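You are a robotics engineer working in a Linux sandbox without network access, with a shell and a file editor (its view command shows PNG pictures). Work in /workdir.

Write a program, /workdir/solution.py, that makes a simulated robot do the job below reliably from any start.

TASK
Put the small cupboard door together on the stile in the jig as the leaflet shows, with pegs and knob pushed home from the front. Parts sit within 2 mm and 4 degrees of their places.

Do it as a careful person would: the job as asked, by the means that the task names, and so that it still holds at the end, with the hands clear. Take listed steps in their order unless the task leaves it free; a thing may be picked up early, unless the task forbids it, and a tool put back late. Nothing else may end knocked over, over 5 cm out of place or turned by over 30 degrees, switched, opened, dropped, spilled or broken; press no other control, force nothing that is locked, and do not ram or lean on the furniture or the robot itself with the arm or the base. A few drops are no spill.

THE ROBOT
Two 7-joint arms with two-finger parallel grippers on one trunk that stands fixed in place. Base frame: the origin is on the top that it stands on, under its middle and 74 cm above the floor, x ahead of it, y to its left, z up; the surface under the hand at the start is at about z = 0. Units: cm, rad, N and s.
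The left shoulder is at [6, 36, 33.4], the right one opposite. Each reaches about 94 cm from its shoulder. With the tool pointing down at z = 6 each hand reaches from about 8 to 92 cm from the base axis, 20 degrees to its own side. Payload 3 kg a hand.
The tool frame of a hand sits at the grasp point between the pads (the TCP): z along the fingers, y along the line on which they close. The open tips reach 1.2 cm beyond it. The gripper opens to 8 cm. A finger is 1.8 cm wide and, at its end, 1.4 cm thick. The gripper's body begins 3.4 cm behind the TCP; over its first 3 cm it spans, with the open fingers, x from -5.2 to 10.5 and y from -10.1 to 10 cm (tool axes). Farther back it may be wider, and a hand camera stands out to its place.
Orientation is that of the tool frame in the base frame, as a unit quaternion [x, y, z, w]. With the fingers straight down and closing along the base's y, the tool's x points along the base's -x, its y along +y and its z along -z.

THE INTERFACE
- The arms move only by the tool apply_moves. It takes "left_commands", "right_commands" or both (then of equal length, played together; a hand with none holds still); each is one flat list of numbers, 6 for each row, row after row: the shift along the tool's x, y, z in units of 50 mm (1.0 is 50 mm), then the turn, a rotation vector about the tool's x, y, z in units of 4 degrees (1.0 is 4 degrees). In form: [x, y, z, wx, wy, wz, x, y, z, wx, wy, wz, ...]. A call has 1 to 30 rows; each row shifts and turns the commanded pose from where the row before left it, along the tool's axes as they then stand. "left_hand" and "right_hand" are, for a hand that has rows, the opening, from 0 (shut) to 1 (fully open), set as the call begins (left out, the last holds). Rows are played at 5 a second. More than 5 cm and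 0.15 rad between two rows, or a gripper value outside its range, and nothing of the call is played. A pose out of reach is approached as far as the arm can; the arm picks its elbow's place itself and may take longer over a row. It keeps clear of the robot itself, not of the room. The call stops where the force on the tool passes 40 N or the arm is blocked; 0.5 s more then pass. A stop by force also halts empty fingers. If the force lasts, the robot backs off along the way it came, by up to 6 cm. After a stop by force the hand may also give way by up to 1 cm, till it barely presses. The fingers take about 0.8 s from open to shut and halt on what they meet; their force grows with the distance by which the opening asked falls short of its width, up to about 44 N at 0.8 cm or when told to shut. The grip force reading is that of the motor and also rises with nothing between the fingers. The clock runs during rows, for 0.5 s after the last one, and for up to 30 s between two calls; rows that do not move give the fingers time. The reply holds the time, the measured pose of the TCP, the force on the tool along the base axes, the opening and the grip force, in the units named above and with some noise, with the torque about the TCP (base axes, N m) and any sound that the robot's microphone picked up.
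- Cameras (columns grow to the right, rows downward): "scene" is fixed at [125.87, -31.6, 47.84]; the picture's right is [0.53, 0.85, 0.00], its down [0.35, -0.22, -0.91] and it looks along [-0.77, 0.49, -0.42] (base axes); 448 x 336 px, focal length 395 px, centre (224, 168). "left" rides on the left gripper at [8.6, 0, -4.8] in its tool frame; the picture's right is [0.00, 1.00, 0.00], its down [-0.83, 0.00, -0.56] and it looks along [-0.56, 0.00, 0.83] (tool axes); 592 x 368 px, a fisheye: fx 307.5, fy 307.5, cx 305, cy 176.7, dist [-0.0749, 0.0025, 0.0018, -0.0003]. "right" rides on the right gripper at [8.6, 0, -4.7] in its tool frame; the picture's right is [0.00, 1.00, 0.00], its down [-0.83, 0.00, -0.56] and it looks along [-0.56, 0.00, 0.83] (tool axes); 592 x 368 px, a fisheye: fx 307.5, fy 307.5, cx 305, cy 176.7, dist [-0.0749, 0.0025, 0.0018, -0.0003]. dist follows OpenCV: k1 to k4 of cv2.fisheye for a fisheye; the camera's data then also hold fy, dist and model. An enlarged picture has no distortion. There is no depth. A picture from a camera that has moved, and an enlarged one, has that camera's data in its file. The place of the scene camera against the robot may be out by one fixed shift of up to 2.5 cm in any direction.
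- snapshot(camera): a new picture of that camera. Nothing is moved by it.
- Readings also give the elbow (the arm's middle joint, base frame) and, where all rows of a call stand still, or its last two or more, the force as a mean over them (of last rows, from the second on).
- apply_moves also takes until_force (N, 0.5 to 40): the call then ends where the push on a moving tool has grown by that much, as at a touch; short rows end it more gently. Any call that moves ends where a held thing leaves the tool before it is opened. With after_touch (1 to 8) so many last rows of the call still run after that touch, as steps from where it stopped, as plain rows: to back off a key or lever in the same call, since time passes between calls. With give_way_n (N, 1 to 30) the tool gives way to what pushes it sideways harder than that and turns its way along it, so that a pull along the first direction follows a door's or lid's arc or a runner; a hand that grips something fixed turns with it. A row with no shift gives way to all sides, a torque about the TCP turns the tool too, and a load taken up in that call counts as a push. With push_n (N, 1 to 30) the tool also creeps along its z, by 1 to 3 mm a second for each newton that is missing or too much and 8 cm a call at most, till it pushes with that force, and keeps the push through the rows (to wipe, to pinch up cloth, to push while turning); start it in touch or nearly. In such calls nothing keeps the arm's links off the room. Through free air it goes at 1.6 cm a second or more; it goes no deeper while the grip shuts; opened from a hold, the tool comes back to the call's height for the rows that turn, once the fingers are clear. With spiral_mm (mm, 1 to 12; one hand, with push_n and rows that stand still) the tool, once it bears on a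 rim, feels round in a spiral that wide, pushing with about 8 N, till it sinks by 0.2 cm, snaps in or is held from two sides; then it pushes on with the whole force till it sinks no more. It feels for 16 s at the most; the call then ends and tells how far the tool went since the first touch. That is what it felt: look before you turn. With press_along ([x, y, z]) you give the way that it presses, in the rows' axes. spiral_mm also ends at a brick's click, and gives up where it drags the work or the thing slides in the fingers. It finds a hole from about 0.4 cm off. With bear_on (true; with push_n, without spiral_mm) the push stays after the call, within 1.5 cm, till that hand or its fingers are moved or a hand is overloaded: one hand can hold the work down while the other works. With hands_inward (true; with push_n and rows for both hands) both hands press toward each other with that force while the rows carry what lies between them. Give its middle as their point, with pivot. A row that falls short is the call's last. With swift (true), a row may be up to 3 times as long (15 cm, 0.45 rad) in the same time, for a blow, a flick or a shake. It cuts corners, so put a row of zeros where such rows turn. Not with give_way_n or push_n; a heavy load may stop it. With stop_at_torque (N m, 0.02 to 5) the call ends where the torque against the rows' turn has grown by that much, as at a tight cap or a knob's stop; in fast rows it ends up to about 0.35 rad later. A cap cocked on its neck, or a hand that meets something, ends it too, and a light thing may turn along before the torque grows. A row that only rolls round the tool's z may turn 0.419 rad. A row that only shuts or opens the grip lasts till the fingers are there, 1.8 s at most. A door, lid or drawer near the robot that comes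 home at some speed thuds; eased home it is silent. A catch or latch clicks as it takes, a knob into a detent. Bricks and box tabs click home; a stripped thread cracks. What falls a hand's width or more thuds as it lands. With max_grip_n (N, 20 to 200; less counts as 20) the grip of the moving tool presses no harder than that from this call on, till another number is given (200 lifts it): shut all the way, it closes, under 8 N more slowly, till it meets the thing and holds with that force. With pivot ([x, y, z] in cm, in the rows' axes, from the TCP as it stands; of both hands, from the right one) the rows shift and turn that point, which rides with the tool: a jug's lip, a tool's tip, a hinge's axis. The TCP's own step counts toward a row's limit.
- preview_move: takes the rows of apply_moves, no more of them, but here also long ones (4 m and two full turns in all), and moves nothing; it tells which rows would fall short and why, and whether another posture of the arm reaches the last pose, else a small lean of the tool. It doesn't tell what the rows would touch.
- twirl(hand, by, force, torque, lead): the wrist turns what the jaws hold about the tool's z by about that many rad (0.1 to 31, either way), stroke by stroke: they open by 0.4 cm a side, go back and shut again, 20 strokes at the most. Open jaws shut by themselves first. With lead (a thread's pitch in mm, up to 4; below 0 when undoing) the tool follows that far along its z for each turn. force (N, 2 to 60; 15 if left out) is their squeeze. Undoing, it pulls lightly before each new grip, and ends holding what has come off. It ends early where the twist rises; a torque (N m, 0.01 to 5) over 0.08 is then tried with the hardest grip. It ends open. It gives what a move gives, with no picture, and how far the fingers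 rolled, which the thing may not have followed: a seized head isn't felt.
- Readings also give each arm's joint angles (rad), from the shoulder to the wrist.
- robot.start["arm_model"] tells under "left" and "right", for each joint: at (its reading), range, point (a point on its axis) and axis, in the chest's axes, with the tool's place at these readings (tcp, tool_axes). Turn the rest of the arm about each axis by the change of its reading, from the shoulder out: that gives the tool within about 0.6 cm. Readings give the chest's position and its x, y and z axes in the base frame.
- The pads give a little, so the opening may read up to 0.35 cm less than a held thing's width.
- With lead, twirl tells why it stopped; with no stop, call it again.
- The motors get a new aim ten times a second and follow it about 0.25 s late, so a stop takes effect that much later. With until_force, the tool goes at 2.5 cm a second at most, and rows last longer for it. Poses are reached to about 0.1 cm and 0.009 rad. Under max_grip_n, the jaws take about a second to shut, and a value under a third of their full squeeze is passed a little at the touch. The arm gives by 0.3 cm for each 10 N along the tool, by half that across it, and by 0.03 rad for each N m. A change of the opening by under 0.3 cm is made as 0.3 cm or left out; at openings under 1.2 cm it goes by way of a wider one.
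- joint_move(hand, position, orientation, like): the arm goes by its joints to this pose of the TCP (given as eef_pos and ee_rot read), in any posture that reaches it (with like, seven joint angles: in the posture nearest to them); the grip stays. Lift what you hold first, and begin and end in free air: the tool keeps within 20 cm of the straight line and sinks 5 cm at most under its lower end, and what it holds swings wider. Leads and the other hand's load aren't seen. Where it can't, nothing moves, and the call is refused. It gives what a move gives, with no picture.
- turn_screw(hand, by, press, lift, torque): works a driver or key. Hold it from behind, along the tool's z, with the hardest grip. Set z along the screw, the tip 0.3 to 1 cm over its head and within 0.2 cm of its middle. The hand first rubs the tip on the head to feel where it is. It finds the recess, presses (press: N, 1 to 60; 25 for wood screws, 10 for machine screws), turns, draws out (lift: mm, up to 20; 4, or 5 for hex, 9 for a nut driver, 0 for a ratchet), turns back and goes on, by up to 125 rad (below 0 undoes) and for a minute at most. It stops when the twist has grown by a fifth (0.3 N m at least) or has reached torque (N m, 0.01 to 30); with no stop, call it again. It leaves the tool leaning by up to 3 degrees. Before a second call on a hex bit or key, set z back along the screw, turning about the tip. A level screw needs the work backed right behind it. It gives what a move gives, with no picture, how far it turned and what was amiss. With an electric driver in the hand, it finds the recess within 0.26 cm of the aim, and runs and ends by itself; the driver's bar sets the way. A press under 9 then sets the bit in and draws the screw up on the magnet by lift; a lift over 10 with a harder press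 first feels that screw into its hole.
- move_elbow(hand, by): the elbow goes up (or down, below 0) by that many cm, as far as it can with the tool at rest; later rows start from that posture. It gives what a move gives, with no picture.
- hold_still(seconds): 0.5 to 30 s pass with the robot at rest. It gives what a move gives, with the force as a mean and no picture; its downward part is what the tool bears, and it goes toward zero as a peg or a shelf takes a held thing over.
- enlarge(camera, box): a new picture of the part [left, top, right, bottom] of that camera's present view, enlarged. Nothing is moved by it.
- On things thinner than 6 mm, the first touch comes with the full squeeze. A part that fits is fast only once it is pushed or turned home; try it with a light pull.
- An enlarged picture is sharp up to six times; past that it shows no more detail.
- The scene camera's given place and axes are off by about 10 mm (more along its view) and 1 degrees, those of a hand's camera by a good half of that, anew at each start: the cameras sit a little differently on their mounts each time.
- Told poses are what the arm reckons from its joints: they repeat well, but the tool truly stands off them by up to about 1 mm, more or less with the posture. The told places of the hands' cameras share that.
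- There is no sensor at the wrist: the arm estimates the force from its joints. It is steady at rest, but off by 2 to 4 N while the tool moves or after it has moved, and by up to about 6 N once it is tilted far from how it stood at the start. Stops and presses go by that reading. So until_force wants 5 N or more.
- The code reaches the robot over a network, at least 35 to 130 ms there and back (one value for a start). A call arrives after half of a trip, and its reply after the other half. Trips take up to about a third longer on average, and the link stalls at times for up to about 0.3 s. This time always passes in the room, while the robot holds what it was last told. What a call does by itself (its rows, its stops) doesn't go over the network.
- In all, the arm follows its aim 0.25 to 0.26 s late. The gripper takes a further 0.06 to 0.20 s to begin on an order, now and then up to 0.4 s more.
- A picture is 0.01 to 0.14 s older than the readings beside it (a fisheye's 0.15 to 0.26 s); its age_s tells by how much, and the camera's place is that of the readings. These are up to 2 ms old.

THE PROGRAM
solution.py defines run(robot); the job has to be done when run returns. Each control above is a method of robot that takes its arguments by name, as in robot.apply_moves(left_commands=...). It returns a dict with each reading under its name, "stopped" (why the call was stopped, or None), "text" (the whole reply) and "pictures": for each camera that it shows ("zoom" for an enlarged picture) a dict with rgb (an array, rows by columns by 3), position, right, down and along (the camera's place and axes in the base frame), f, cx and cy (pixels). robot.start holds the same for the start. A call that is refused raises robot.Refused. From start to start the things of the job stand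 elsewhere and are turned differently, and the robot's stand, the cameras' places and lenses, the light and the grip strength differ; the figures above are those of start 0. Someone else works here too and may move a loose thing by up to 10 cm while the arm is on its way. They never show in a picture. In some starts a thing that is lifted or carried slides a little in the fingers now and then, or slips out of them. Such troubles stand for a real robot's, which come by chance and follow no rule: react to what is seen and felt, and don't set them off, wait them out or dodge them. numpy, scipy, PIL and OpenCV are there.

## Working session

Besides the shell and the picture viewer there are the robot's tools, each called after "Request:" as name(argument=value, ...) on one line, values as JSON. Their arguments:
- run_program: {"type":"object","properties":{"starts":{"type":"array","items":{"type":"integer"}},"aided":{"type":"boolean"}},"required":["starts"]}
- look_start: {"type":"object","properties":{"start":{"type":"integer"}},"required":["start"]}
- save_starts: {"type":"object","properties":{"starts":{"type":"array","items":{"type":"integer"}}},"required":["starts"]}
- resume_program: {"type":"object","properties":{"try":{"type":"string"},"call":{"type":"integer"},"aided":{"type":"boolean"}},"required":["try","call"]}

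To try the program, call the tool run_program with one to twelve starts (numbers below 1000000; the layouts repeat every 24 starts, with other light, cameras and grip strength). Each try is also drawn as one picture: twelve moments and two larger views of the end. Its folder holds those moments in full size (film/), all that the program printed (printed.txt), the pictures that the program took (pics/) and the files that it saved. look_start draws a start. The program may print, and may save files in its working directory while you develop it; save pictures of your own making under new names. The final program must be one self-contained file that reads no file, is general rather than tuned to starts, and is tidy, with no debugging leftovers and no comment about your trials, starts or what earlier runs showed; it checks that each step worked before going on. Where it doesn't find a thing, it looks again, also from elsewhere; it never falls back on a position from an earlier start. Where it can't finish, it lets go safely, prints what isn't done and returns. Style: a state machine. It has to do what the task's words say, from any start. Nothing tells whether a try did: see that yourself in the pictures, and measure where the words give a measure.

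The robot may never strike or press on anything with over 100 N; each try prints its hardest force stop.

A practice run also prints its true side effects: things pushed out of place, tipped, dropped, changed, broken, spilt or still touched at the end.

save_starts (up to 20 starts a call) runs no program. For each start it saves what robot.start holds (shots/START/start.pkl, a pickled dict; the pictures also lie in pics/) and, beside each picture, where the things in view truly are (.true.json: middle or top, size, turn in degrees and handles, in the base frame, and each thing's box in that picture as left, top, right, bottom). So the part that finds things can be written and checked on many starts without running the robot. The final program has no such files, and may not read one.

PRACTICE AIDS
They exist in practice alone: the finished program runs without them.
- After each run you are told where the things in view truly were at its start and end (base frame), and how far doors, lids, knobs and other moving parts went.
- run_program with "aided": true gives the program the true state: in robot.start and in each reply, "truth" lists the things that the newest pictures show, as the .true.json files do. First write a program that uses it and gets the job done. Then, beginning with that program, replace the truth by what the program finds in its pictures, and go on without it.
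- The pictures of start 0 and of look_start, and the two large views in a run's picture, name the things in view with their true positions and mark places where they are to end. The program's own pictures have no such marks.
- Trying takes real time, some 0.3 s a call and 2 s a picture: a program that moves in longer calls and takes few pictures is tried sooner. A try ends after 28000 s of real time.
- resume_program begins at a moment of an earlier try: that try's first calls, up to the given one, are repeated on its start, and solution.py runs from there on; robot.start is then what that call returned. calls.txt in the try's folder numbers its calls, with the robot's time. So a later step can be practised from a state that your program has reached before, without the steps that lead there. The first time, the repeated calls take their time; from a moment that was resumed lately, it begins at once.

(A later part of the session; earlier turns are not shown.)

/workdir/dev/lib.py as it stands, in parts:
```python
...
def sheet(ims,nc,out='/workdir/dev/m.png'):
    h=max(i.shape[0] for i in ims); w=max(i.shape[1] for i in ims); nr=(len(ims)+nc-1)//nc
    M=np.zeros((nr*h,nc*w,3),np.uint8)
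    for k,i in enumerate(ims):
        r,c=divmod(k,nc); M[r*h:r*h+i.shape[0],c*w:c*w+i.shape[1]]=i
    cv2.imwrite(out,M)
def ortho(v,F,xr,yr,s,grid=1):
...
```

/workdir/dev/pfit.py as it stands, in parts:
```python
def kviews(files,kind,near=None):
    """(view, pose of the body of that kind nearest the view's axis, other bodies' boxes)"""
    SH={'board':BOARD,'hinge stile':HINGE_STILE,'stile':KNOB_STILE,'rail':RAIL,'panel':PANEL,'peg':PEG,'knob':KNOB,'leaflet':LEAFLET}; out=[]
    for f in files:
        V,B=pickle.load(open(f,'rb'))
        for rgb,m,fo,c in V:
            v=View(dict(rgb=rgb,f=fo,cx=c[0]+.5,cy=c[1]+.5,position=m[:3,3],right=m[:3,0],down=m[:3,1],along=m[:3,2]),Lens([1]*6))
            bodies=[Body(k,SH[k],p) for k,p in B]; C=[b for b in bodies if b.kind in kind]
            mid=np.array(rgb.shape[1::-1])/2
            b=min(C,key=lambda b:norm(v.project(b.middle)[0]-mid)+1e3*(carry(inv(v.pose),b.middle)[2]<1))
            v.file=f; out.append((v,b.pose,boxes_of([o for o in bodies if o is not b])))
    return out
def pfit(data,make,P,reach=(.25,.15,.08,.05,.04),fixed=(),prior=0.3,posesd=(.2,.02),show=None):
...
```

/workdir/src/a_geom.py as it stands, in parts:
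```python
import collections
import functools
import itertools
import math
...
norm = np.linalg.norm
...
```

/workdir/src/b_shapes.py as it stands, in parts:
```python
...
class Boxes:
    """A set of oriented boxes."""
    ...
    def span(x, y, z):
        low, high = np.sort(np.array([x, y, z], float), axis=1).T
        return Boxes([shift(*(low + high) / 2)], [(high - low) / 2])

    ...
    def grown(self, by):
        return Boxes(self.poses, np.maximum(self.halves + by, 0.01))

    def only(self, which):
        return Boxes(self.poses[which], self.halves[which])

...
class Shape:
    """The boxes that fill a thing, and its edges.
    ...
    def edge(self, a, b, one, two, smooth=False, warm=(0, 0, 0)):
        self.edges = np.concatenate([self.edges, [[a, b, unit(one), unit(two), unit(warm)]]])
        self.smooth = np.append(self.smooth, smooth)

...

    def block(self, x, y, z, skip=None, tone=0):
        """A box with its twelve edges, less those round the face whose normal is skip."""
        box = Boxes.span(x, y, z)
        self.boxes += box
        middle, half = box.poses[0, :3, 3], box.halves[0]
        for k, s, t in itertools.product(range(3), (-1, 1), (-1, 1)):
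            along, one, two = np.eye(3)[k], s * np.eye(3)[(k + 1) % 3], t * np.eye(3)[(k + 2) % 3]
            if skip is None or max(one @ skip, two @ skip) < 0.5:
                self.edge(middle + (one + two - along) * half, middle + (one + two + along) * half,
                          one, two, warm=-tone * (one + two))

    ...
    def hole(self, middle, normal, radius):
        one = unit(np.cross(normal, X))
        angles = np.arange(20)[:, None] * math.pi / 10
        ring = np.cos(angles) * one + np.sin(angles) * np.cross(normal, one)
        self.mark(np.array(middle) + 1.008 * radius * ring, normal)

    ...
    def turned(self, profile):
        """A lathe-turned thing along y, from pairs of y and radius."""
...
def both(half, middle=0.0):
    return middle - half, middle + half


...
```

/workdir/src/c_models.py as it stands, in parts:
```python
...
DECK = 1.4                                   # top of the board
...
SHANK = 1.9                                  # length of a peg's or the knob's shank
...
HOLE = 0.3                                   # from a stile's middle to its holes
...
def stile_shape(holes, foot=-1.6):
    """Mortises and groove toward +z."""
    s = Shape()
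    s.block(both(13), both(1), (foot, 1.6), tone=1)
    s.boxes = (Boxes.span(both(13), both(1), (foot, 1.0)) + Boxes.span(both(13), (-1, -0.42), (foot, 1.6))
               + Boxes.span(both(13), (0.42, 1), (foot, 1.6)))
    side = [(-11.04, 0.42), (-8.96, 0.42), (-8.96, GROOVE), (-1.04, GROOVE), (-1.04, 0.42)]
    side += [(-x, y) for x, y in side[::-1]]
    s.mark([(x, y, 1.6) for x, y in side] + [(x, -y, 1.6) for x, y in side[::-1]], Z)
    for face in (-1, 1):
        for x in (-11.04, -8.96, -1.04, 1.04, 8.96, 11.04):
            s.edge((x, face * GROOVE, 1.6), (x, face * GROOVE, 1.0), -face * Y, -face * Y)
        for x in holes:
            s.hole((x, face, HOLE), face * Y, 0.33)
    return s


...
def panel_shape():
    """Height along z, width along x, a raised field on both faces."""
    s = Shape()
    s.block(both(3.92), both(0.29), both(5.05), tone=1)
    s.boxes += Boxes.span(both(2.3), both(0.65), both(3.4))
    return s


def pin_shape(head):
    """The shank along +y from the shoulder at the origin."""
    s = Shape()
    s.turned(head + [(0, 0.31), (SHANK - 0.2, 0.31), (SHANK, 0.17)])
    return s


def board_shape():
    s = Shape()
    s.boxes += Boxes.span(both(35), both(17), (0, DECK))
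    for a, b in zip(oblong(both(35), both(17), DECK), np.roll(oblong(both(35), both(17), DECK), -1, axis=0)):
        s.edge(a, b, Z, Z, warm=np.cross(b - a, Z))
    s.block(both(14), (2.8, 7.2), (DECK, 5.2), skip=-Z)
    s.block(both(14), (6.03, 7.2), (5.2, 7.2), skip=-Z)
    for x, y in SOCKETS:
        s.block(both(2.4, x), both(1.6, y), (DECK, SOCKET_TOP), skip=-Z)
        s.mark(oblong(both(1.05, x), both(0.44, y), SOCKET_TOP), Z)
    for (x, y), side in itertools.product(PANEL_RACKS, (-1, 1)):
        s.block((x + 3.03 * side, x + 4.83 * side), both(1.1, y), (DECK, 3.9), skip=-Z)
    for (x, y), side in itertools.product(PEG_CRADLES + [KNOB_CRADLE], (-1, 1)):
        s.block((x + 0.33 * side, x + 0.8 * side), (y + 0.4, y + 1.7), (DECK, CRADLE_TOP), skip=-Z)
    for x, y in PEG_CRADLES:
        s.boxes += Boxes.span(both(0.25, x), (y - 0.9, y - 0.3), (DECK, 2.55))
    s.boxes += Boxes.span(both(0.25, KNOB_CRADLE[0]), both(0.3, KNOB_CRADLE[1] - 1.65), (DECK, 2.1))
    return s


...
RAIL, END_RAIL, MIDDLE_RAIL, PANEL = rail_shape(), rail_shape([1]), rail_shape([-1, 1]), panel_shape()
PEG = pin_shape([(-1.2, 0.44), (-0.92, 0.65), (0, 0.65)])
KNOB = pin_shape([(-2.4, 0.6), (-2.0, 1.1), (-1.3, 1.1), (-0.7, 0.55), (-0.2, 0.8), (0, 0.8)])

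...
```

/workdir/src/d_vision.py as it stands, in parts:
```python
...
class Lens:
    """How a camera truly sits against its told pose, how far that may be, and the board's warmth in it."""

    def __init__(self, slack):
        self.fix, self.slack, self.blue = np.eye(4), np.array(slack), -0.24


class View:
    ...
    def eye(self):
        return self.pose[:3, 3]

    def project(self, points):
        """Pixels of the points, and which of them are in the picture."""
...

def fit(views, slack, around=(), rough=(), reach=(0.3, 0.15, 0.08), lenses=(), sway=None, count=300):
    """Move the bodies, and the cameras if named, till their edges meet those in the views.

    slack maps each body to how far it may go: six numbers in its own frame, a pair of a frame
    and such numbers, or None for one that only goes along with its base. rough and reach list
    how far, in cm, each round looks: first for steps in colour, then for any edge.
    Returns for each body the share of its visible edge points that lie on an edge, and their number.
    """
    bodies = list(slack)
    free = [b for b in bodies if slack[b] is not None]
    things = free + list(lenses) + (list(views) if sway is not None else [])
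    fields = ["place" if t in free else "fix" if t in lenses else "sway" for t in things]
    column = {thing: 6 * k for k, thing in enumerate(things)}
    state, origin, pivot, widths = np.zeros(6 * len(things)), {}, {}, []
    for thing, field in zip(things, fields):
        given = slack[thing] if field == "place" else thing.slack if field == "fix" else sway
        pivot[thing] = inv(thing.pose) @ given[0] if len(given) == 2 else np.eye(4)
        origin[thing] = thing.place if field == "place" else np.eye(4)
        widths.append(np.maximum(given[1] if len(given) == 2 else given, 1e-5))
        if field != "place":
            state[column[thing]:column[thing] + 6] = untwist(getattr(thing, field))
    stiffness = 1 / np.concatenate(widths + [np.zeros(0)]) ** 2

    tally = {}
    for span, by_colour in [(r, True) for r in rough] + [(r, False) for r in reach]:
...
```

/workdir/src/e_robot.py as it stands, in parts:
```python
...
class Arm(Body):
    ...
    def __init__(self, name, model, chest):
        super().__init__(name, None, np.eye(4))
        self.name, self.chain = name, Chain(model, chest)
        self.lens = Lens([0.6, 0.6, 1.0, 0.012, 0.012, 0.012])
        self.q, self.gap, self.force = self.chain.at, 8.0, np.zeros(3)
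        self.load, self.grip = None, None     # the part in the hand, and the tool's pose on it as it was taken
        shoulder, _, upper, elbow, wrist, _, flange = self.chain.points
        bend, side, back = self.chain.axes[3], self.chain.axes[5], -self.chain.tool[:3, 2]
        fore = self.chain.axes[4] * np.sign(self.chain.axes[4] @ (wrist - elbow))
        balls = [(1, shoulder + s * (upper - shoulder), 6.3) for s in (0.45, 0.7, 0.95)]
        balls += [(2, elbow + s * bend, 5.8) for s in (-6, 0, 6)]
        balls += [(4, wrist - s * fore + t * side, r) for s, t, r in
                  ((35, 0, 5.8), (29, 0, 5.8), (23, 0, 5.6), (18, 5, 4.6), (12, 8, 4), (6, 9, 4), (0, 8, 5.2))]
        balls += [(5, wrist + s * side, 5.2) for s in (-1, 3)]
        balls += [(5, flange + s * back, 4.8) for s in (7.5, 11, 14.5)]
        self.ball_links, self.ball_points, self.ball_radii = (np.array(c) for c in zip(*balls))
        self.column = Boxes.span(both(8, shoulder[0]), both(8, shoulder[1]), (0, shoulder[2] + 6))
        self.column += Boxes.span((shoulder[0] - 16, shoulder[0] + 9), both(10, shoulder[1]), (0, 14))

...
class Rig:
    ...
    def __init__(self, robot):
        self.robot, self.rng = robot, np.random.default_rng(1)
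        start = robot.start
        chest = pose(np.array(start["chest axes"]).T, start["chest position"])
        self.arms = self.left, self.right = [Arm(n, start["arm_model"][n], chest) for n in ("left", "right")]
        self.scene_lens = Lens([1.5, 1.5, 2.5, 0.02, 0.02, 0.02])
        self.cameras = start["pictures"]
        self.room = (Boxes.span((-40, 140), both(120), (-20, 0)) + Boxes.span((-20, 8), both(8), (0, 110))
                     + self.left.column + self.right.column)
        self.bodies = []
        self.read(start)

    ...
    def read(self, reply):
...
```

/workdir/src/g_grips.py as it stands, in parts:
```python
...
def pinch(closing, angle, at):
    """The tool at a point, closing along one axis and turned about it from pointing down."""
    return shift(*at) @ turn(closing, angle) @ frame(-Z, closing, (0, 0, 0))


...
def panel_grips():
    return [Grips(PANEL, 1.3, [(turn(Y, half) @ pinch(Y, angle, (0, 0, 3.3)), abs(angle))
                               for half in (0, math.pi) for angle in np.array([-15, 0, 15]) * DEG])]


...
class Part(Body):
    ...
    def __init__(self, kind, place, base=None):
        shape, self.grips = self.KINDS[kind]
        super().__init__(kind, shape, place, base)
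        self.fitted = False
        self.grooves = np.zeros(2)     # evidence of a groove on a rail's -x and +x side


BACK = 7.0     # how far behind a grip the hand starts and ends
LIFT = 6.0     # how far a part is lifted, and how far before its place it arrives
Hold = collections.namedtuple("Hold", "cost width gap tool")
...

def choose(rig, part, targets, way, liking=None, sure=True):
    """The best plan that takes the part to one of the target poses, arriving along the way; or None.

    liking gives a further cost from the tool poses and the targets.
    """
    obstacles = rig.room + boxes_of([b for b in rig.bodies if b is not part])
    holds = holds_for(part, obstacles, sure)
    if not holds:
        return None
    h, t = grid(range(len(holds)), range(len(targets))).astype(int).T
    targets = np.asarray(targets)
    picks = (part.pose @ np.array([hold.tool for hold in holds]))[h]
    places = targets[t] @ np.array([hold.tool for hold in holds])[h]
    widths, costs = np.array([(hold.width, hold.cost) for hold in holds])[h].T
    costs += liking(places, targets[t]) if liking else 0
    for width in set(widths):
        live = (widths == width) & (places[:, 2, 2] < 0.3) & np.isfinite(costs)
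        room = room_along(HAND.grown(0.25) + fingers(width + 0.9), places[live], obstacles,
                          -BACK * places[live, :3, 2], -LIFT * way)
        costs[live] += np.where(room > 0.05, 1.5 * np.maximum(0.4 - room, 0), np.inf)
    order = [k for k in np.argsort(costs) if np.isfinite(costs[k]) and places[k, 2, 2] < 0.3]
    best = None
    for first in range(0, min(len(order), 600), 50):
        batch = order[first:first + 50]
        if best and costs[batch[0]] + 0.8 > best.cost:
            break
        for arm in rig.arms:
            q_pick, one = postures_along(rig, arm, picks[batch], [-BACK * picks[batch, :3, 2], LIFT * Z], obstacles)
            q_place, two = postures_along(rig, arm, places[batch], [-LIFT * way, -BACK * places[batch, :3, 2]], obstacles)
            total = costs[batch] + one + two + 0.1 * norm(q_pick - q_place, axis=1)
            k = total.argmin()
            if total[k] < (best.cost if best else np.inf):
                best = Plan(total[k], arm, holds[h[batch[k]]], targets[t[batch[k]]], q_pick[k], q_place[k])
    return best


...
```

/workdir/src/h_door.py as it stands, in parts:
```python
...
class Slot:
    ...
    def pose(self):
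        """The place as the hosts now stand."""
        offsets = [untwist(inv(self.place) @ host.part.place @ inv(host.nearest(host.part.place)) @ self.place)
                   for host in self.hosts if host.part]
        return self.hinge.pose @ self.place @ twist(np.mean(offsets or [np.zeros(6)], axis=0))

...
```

View /workdir/dev/m.png

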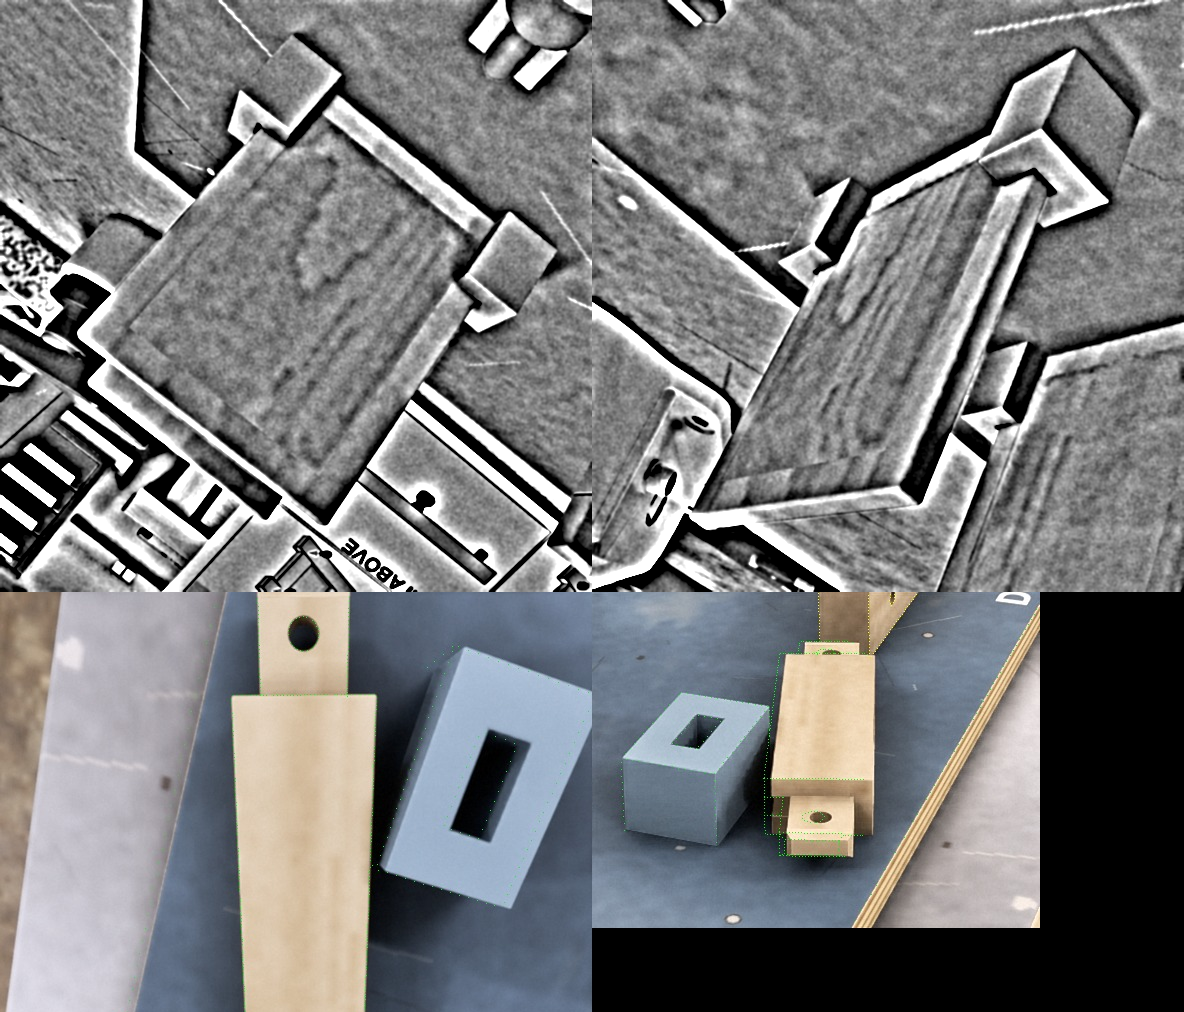

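```bash
cd /workdir; cat > dev/t20.py <<'E'
exec(open('/workdir/dev/lib.py').read()); exec(open('/workdir/dev/pfit.py').read())
F=sorted(glob.glob('runs/016_start*/k/*close.pkl')); print(F)
def panel(P):
    s=Shape(); s.block(both(P['w']),both(P['t']),both(P['h']),tone=1); return s
def near(f,kind):
    D=kviews([f],[kind]); return D
D=[d for f in F[:2] for d in near(f,'panel')]
D=[(v,m,Boxes()) for v,m,b in D]
P=pfit(D,panel,dict(w=3.93,t=.29,h=5.05),fixed=['h'])
def peg(P):
    s=Shape(); s.turned([(-P['a'],P['ra']),(-P['b'],P['rb']),(0,P['rb']),(0,P['r']),(P['c'],P['r']),(P['l'],P['rt'])]); return s
def knob(P):
    s=Shape(); s.turned([(-P['a'],P['ra']),(-P['b'],P['rb']),(-P['b2'],P['rb']),(-P['n'],P['rn']),(-P['f'],P['rf']),(0,P['rf']),(0,P['r']),(P['c'],P['r']),(P['l'],P['rt'])]); return s
G=[f for f in F if kviews([f],['peg','knob','panel'])]
for kind,mk,P0 in (('peg',peg,dict(a=1.2,ra=.44,b=.92,rb=.65,r=.31,c=1.7,l=1.9,rt=.17)),('knob',knob,dict(a=2.4,ra=.6,b=2.0,rb=1.1,b2=1.3,n=.7,rn=.55,f=.2,rf=.8,r=.31,c=1.7,l=1.9,rt=.17))):
    D=[]
    for f in F:
        v,m,b=kviews([f],[kind])[0]; px,ok=v.project(m[:3,3])
        if ok and norm(px-296)<120: D.append((v,m,b.only(b.halves[:,0]<20).grown(-.05)))
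    print(kind,len(D)); pfit(D,mk,P0,fixed=['rb'],reach=(.15,.08,.05,.04),posesd=(.15,.05),show=[0] if kind=='peg' else None)
v,m,b=kviews([F[1]],['panel'])[0]
im=ortho(v,m@pose(np.array([X,-Z,Y]).T,(0,-.29,0)),(-5,5),(-6,6),45,1); im2=ortho(v,m@pose(np.array([X,-Z,Y]).T,(0,-.65,0)),(-5,5),(-6,6),45,1)
v,m,b=kviews([F[0]],['panel'])[0]
im3=ortho(v,m@pose(np.array([X,-Z,Y]).T,(0,-.65,0)),(-5,5),(-6,6),45,1)
def enh(i): return np.clip((i.astype('f4')-i[200:300,200:300].mean((0,1)))*3+128,0,255).astype('u1')
sheet([enh(im),enh(im2),enh(im3)],3)
E
OMP_NUM_THREADS=1 python3 dev/t20.py
```

```text
['runs/016_start19/k/0063_close.pkl', 'runs/016_start19/k/0066_close.pkl', 'runs/016_start19/k/0069_close.pkl', 'runs/016_start19/k/0073_close.pkl', 'runs/016_start23/k/0057_close.pkl', 'runs/016_start23/k/0060_close.pkl', 'runs/016_start23/k/0064_close.pkl', 'runs/016_start23/k/0067_close.pkl']
w=3.919(0.009) t=0.251(0.002)
inl [0.71, 0.76]
peg 2
a=1.194(0.005) ra=0.450(0.006) b=0.939(0.009) r=0.295(0.001) c=1.771(0.010) l=1.932(0.013) rt=0.163(0.017)
inl [0.84, 0.63]
knob 2
a=2.422(0.005) ra=0.591(0.008) b=2.023(0.005) b2=1.309(0.004) n=0.704(0.004) rn=0.548(0.004) f=0.001(0.003) rf=0.893(0.007) r=0.350(0.002) c=1.755(0.008) l=1.931(0.010) rt=0.132(0.018)
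inl [0.84, 0.84]
```

View /workdir/dev/m.png

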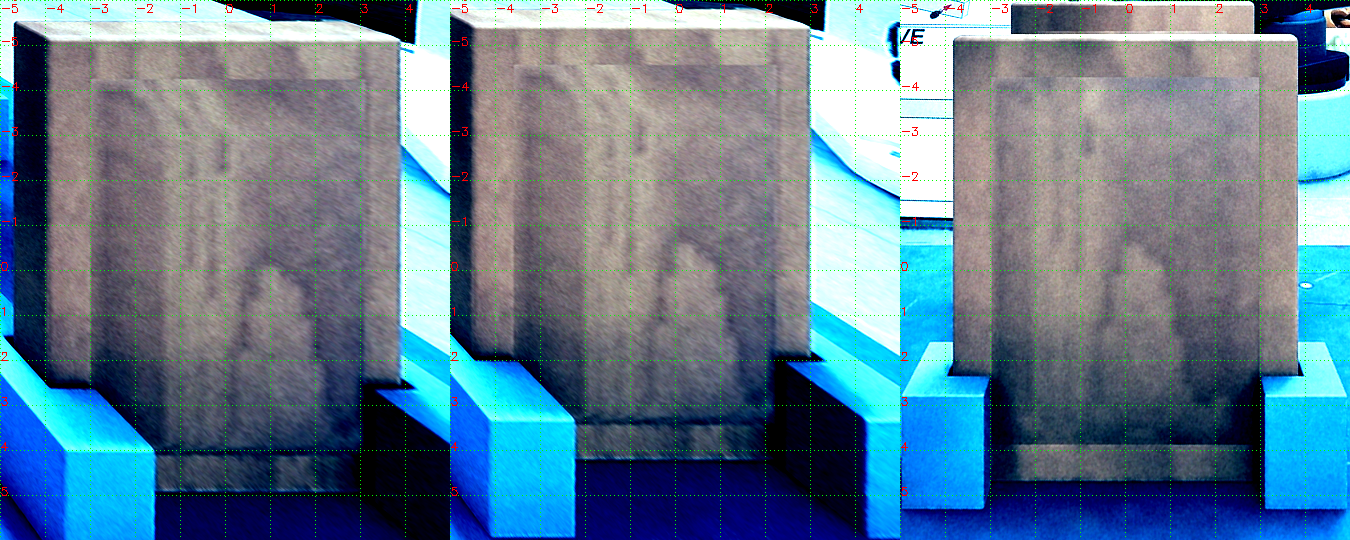

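```bash
cd /workdir; python3 - <<'E'
def sub(p,*pairs):
    s=open(p).read()
    for a,b in zip(pairs[::2],pairs[1::2]):
        assert s.count(a)==1,(p,a,s.count(a)); s=s.replace(a,b)
    open(p,'w').write(s)
sub('src/a_geom.py','import collections\n','import collections\nimport enum\n')
sub('src/c_models.py',
'''    s.block(both(3.92), both(0.29), both(5.05), tone=1)
    s.boxes += Boxes.span(both(2.3), both(0.65), both(3.4))
''','''    s.block(both(3.92), both(0.25), both(5.05), tone=1)
    s.boxes += Boxes.span(both(2.25), both(0.65), both(3.4)) + Boxes.span(both(2.65), both(0.45), both(3.8))
''',
'def pin_shape(head):','def pin_shape(head, radius):',
'[(0, 0.31), (SHANK - 0.2, 0.31), (SHANK, 0.17)]','[(0, radius), (SHANK - 0.15, radius), (SHANK, radius - 0.15)]',
'PEG = pin_shape([(-1.2, 0.44), (-0.92, 0.65), (0, 0.65)])','PEG = pin_shape([(-1.2, 0.45), (-0.95, 0.65), (0, 0.65)], 0.3)',
'KNOB = pin_shape([(-2.4, 0.6), (-2.0, 1.1), (-1.3, 1.1), (-0.7, 0.55), (-0.2, 0.8), (0, 0.8)])','KNOB = pin_shape([(-2.4, 0.6), (-2.0, 1.1), (-1.3, 1.1), (-0.7, 0.55), (0, 0.9)], 0.35)',
's.hole((x, face, HOLE), face * Y, 0.33)','s.hole((x, face, HOLE), face * Y, 0.33 if x else 0.38)',
'''        s.block((x + 3.03 * side, x + 4.83 * side), both(1.1, y), (DECK, 3.9), skip=-Z)
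''','''        s.block((x + 3.03 * side, x + 4.83 * side), both(1.1, y), (DECK, 3.9), skip=-Z, solid=False)
        for inner, across in ((4.0, both(1.1, y)), (3.03, (y - 1.1, y - 0.3)), (3.03, (y + 0.3, y + 1.1))):
            s.boxes += Boxes.span((x + inner * side, x + 4.83 * side), across, (DECK, 3.9))
''')
sub('src/b_shapes.py','def block(self, x, y, z, skip=None, tone=0):','def block(self, x, y, z, skip=None, tone=0, solid=True):',
'''        self.boxes += box
''','''        if solid:
            self.boxes += box
''')
sub('src/d_vision.py',
'''def fit(views, slack, around=(), rough=(), reach=(0.3, 0.15, 0.08), lenses=(), sway=None, count=300):
    """Move the bodies, and the cameras if named, till their edges meet those in the views.

    slack maps each body to how far it may go: six numbers in its own frame, a pair of a frame
    and such numbers, or None for one that only goes along with its base. rough and reach list
    how far, in cm, each round looks: first for steps in colour, then for any edge.
''','''def fit(views, slack, around=(), rough=(), reach=(0.3, 0.15, 0.08), count=300):
    """Move bodies, lenses and views till the bodies' edges meet those in the views.

    slack maps each of them to how far it may go: six numbers in its own frame, a pair of a frame
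    and such numbers, or None for a body that only goes along with its base. rough and reach list
    how far, in cm, each round looks: first for steps in colour, then for any edge.
''',
'''    bodies = list(slack)
    free = [b for b in bodies if slack[b] is not None]
    things = free + list(lenses) + (list(views) if sway is not None else [])
    fields = ["place" if t in free else "fix" if t in lenses else "sway" for t in things]
''','''    bodies = [thing for thing in slack if isinstance(thing, Body)]
    things = [thing for thing in slack if slack[thing] is not None]
    fields = [{Lens: "fix", View: "sway"}.get(type(thing), "place") for thing in things]
''',
'''        given = slack[thing] if field == "place" else thing.slack if field == "fix" else sway
''','''        given = slack[thing]
''',
'''    """How a camera truly sits against its told pose, how far that may be, and the board's warmth in it."""

    def __init__(self, slack):
        self.fix, self.slack, self.blue = np.eye(4), np.array(slack), -0.24
''','''    """How a camera truly sits against its told pose, and the board's warmth in it."""

    def __init__(self):
        self.fix, self.blue = np.eye(4), -0.24
''')
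sub('src/e_robot.py','Lens([0.6, 0.6, 1.0, 0.012, 0.012, 0.012])','Lens()','Lens([1.5, 1.5, 2.5, 0.02, 0.02, 0.02])','Lens()')
sub('dev/pfit.py','Lens([1]*6)','Lens()')
sub('src/g_grips.py','pinch(Y, angle, (0, 0, 3.3))','pinch(Y, angle, (0, 0, 3.0))',
'''        self.fitted = False
''','''        self.slot, self.rest = None, place     # its slot in the door, and where on the board it was last at rest
''',
'def choose(rig, part, targets, way, liking=None, sure=True):','def choose(rig, part, targets, arrival, liking=None, sure=True):',
'"""The best plan that takes the part to one of the target poses, arriving along the way; or None.',
'"""The best plan that takes the part to one of the target poses, the last stretch being arrival; or None.',
'-BACK * places[live, :3, 2], -LIFT * way)','-BACK * places[live, :3, 2], -arrival)',
'[-LIFT * way, -BACK * places[batch, :3, 2]]','[-arrival, -BACK * places[batch, :3, 2]]',
'LIFT = 6.0     # how far a part is lifted, and how far before its place it arrives','LIFT = 6.0     # how far a part is lifted')
E
cat > dev/ed.py <<'E'
def sub(p,*pairs):
    p='/workdir/'+p; s=open(p).read()
    for a,b in zip(pairs[::2],pairs[1::2]):
        assert s.count(a)==1,(p,a,s.count(a)); s=s.replace(a,b)
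    open(p,'w').write(s)
E
git -C /workdir init -q 2>/dev/null; cp src/i_job.py dev/old_job.py; echo ok
```

```text
ok
```

```bash
cd /workdir; cat dev/x_drag.py | cut -c1-240; cat dev/t14.py | cut -c1-240; cat dev/t12.py | head -30 | cut -c1-240
```

```text
def true_rail(t):
    c=t['centre']; R=turn(Z,t['yaw']*DEG)
    return shift(*c)@R if t['tilt']==0 else shift(*c)@R@turn(X,90*DEG)
def run(robot):
    rig = Rig(robot)
    T=robot.start['truth']
    b=[t for t in T if t['name']=='door board'][0]; B=shift(*b['centre'][:2],0)@turn(Z,135*DEG)
    board=Body('board',BOARD,B); hinge=Body('hinge',HINGE_STILE,HINGE_AT,board)
    stile=Part('stile',shift(0,-11,3)@turn(X,math.pi),board)
    rails=[Part('rail',true_rail(t)) for t in T if 'rail' in t['name']]
    rig.bodies=[board,hinge,stile,Body('leaflet',LEAFLET,B@shift(0,23,0))]+rails
    r=min(rails,key=lambda r:norm(carry(inv(B),r.middle)-[-3,12,2]))
    def show(tag):
        rep=robot.snapshot(camera='scene')
        for t in rep['truth']:
            if 'rail' in t['name'] and carry(inv(B),t['centre'])[1]>8 or t['name']=='door board': print(tag,t['name'],carry(inv(B),t['centre']).round(2),round(t['yaw']-135),t['tilt'])
    show('before')
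    arm=rig.right; rig.park(rig.left); rig.jaws(arm,5.0)
    best=None
    for s,lean in itertools.product((1,-1),(0,.25,-.25)):
        g=frame(-Z,s*r.pose[:3,2],r.middle+Z*1.0)@turn(Y,lean)@shift(z=-1.2-.9*abs(lean))
        room=(HAND+fingers(5)).gaps(g[None],rig.obstacles(arm,[r],True))[0]
        q,c=rig.reachable(arm,moved(g,6*Z),rig.shell(arm),rig.obstacles(arm),.3,24)
        if room>.5 and (best is None or c[0]+4*abs(lean)<best[0]): best=(c[0]+4*abs(lean),g,q[0],lean,room)
    c,g,q,lean,room=best; print('lean',lean,'room',room,'cost',c)
    rig.travel(arm,q)
    rig.settle(arm,moved(g,.6*Z))
    print('free force',arm.force)
    rig.glide(arm,moved(g,-.5*Z),.2,until_force=5); print('touch',arm.force,(arm.middle-g[:3,3]).round(2))
    for push,by in ((4,(-4,1,0)),(8,(-5,0,0))):
        goal=moved(arm.pose,B[:3,:3]@by)
        rep=rig.play(arm,rig.rows(arm.pose,goal,.6),push_n=push,press_along=(arm.pose[:3,:3].T@-Z).tolist())
        print(rep['text'][:330].replace('\n',' | ')); print(arm.force,carry(inv(B),arm.middle)); show(f'after {push}')
    goal=turn(Z,.3)@arm.pose; goal[:3,3]=arm.middle
    rep=rig.play(arm,rig.rows(arm.pose,goal,.6),push_n=6,press_along=(arm.pose[:3,:3].T@-Z).tolist()); show('turned')
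    rig.glide(arm,moved(arm.pose,6*Z)); show('end')
import sys
A=sys.argv[1:]; sys.argv=sys.argv[:1]
exec(open('/workdir/dev/t12.py').read())
for s in map(int,A):
    rig,board,stile,panels,pins,rails=world(s)
    lf=rig.bodies[3]
    for r in sorted(rails,key=lambda r:-r.middle[2]):
        obs=rig.room+boxes_of([b for b in rig.bodies if b is not r])
        if holds_for(r,obs,True):
            if r.middle[2]>4 and s==4: rig.bodies.remove(r)
            continue
        H=holds_for(r,obs,False); t=time.process_time()
        p=choose_slide(rig,board,r); d='none'
        if p:
            d=f'{p.arm.name} {p.cost:.1f} to {carry(inv(board.pose),p.target[:3,3])[:2].round()} turn {apart(p.target,r.pose)[1]/DEG:.0f}'
            old=r.pose; r.pose=p.target; d+=f' holds {len(holds_for(r,obs,True))}'; r.pose=old
        print(s,r.name[:3],carry(inv(board.pose),r.middle).round(0),len(H),'leaf',carry(inv(board.pose),lf.middle)[:2].round(1),d,round(time.process_time()-t,1))
exec(open('/workdir/dev/lib.py').read())
# planner on true layouts
def true_rail(t):
    c=t['centre']; h=t['foot_top_z'][1]-t['foot_top_z'][0]; R=turn(Z,t['yaw']*DEG)
    if t['tilt']==0: return shift(*c)@R
    if abs(h-2)<.3: return shift(*c)@R@turn(X,90*DEG)
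    if abs(h-3.2)<.3: return shift(*c)@R@turn(Y,90*DEG)
def world(s):
    st=pickle.load(open(f'/workdir/shots/{s}/start.pkl','rb'))
    class R: start=st
    rig=Rig(R); B=true_board(s); T=true_things(s)
    board=Body('board',BOARD,B); hinge=Body('hinge',HINGE_STILE,HINGE_AT,board)
    stile=Part('stile',shift(0,-11,3)@turn(X,math.pi),board)
    panels=[Part('panel',shift(x,y,6.45),board) for x,y in PANEL_RACKS]
    pins=[Part('peg',shift(x,y,CRADLE_TOP),board) for x,y in PEG_CRADLES]+[Part('knob',shift(*KNOB_CRADLE,CRADLE_TOP),board)]
    lf=[t for t in T if 'leaflet' in t['name']]
    L=shift(*lf[0]['centre'][:2],0)@turn(Z,lf[0]['yaw']*DEG)@shift(0,-9.65,0) if lf else B@shift(0,23,0)
    for d in SURVEYS:
        if not lf and int(d.split('start')[1])%24==s and glob.glob(d+'/found.pkl'): L=pickle.load(open(d+'/found.pkl','rb'))[0]
    rails=[]
    for t in T:
        if 'rail' in t['name']:
            m=true_rail(t)
            if m is None: m=[x for x in pickle.load(open('/workdir/runs/009_start17/found.pkl','rb'))[1:] if norm(x[:3,3]-t['centre'])<1][0]
            rails.append(Part('rail',m)); rails[-1].name=t['name']
    rig.bodies=[board,hinge,stile,Body('leaflet',LEAFLET,L)]+panels+pins+rails
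    return rig,board,stile,panels,pins,rails
def desc(p,board,part):
    if p is None: return 'None'
    F=inv(board.pose)@p.target@p.grip
```

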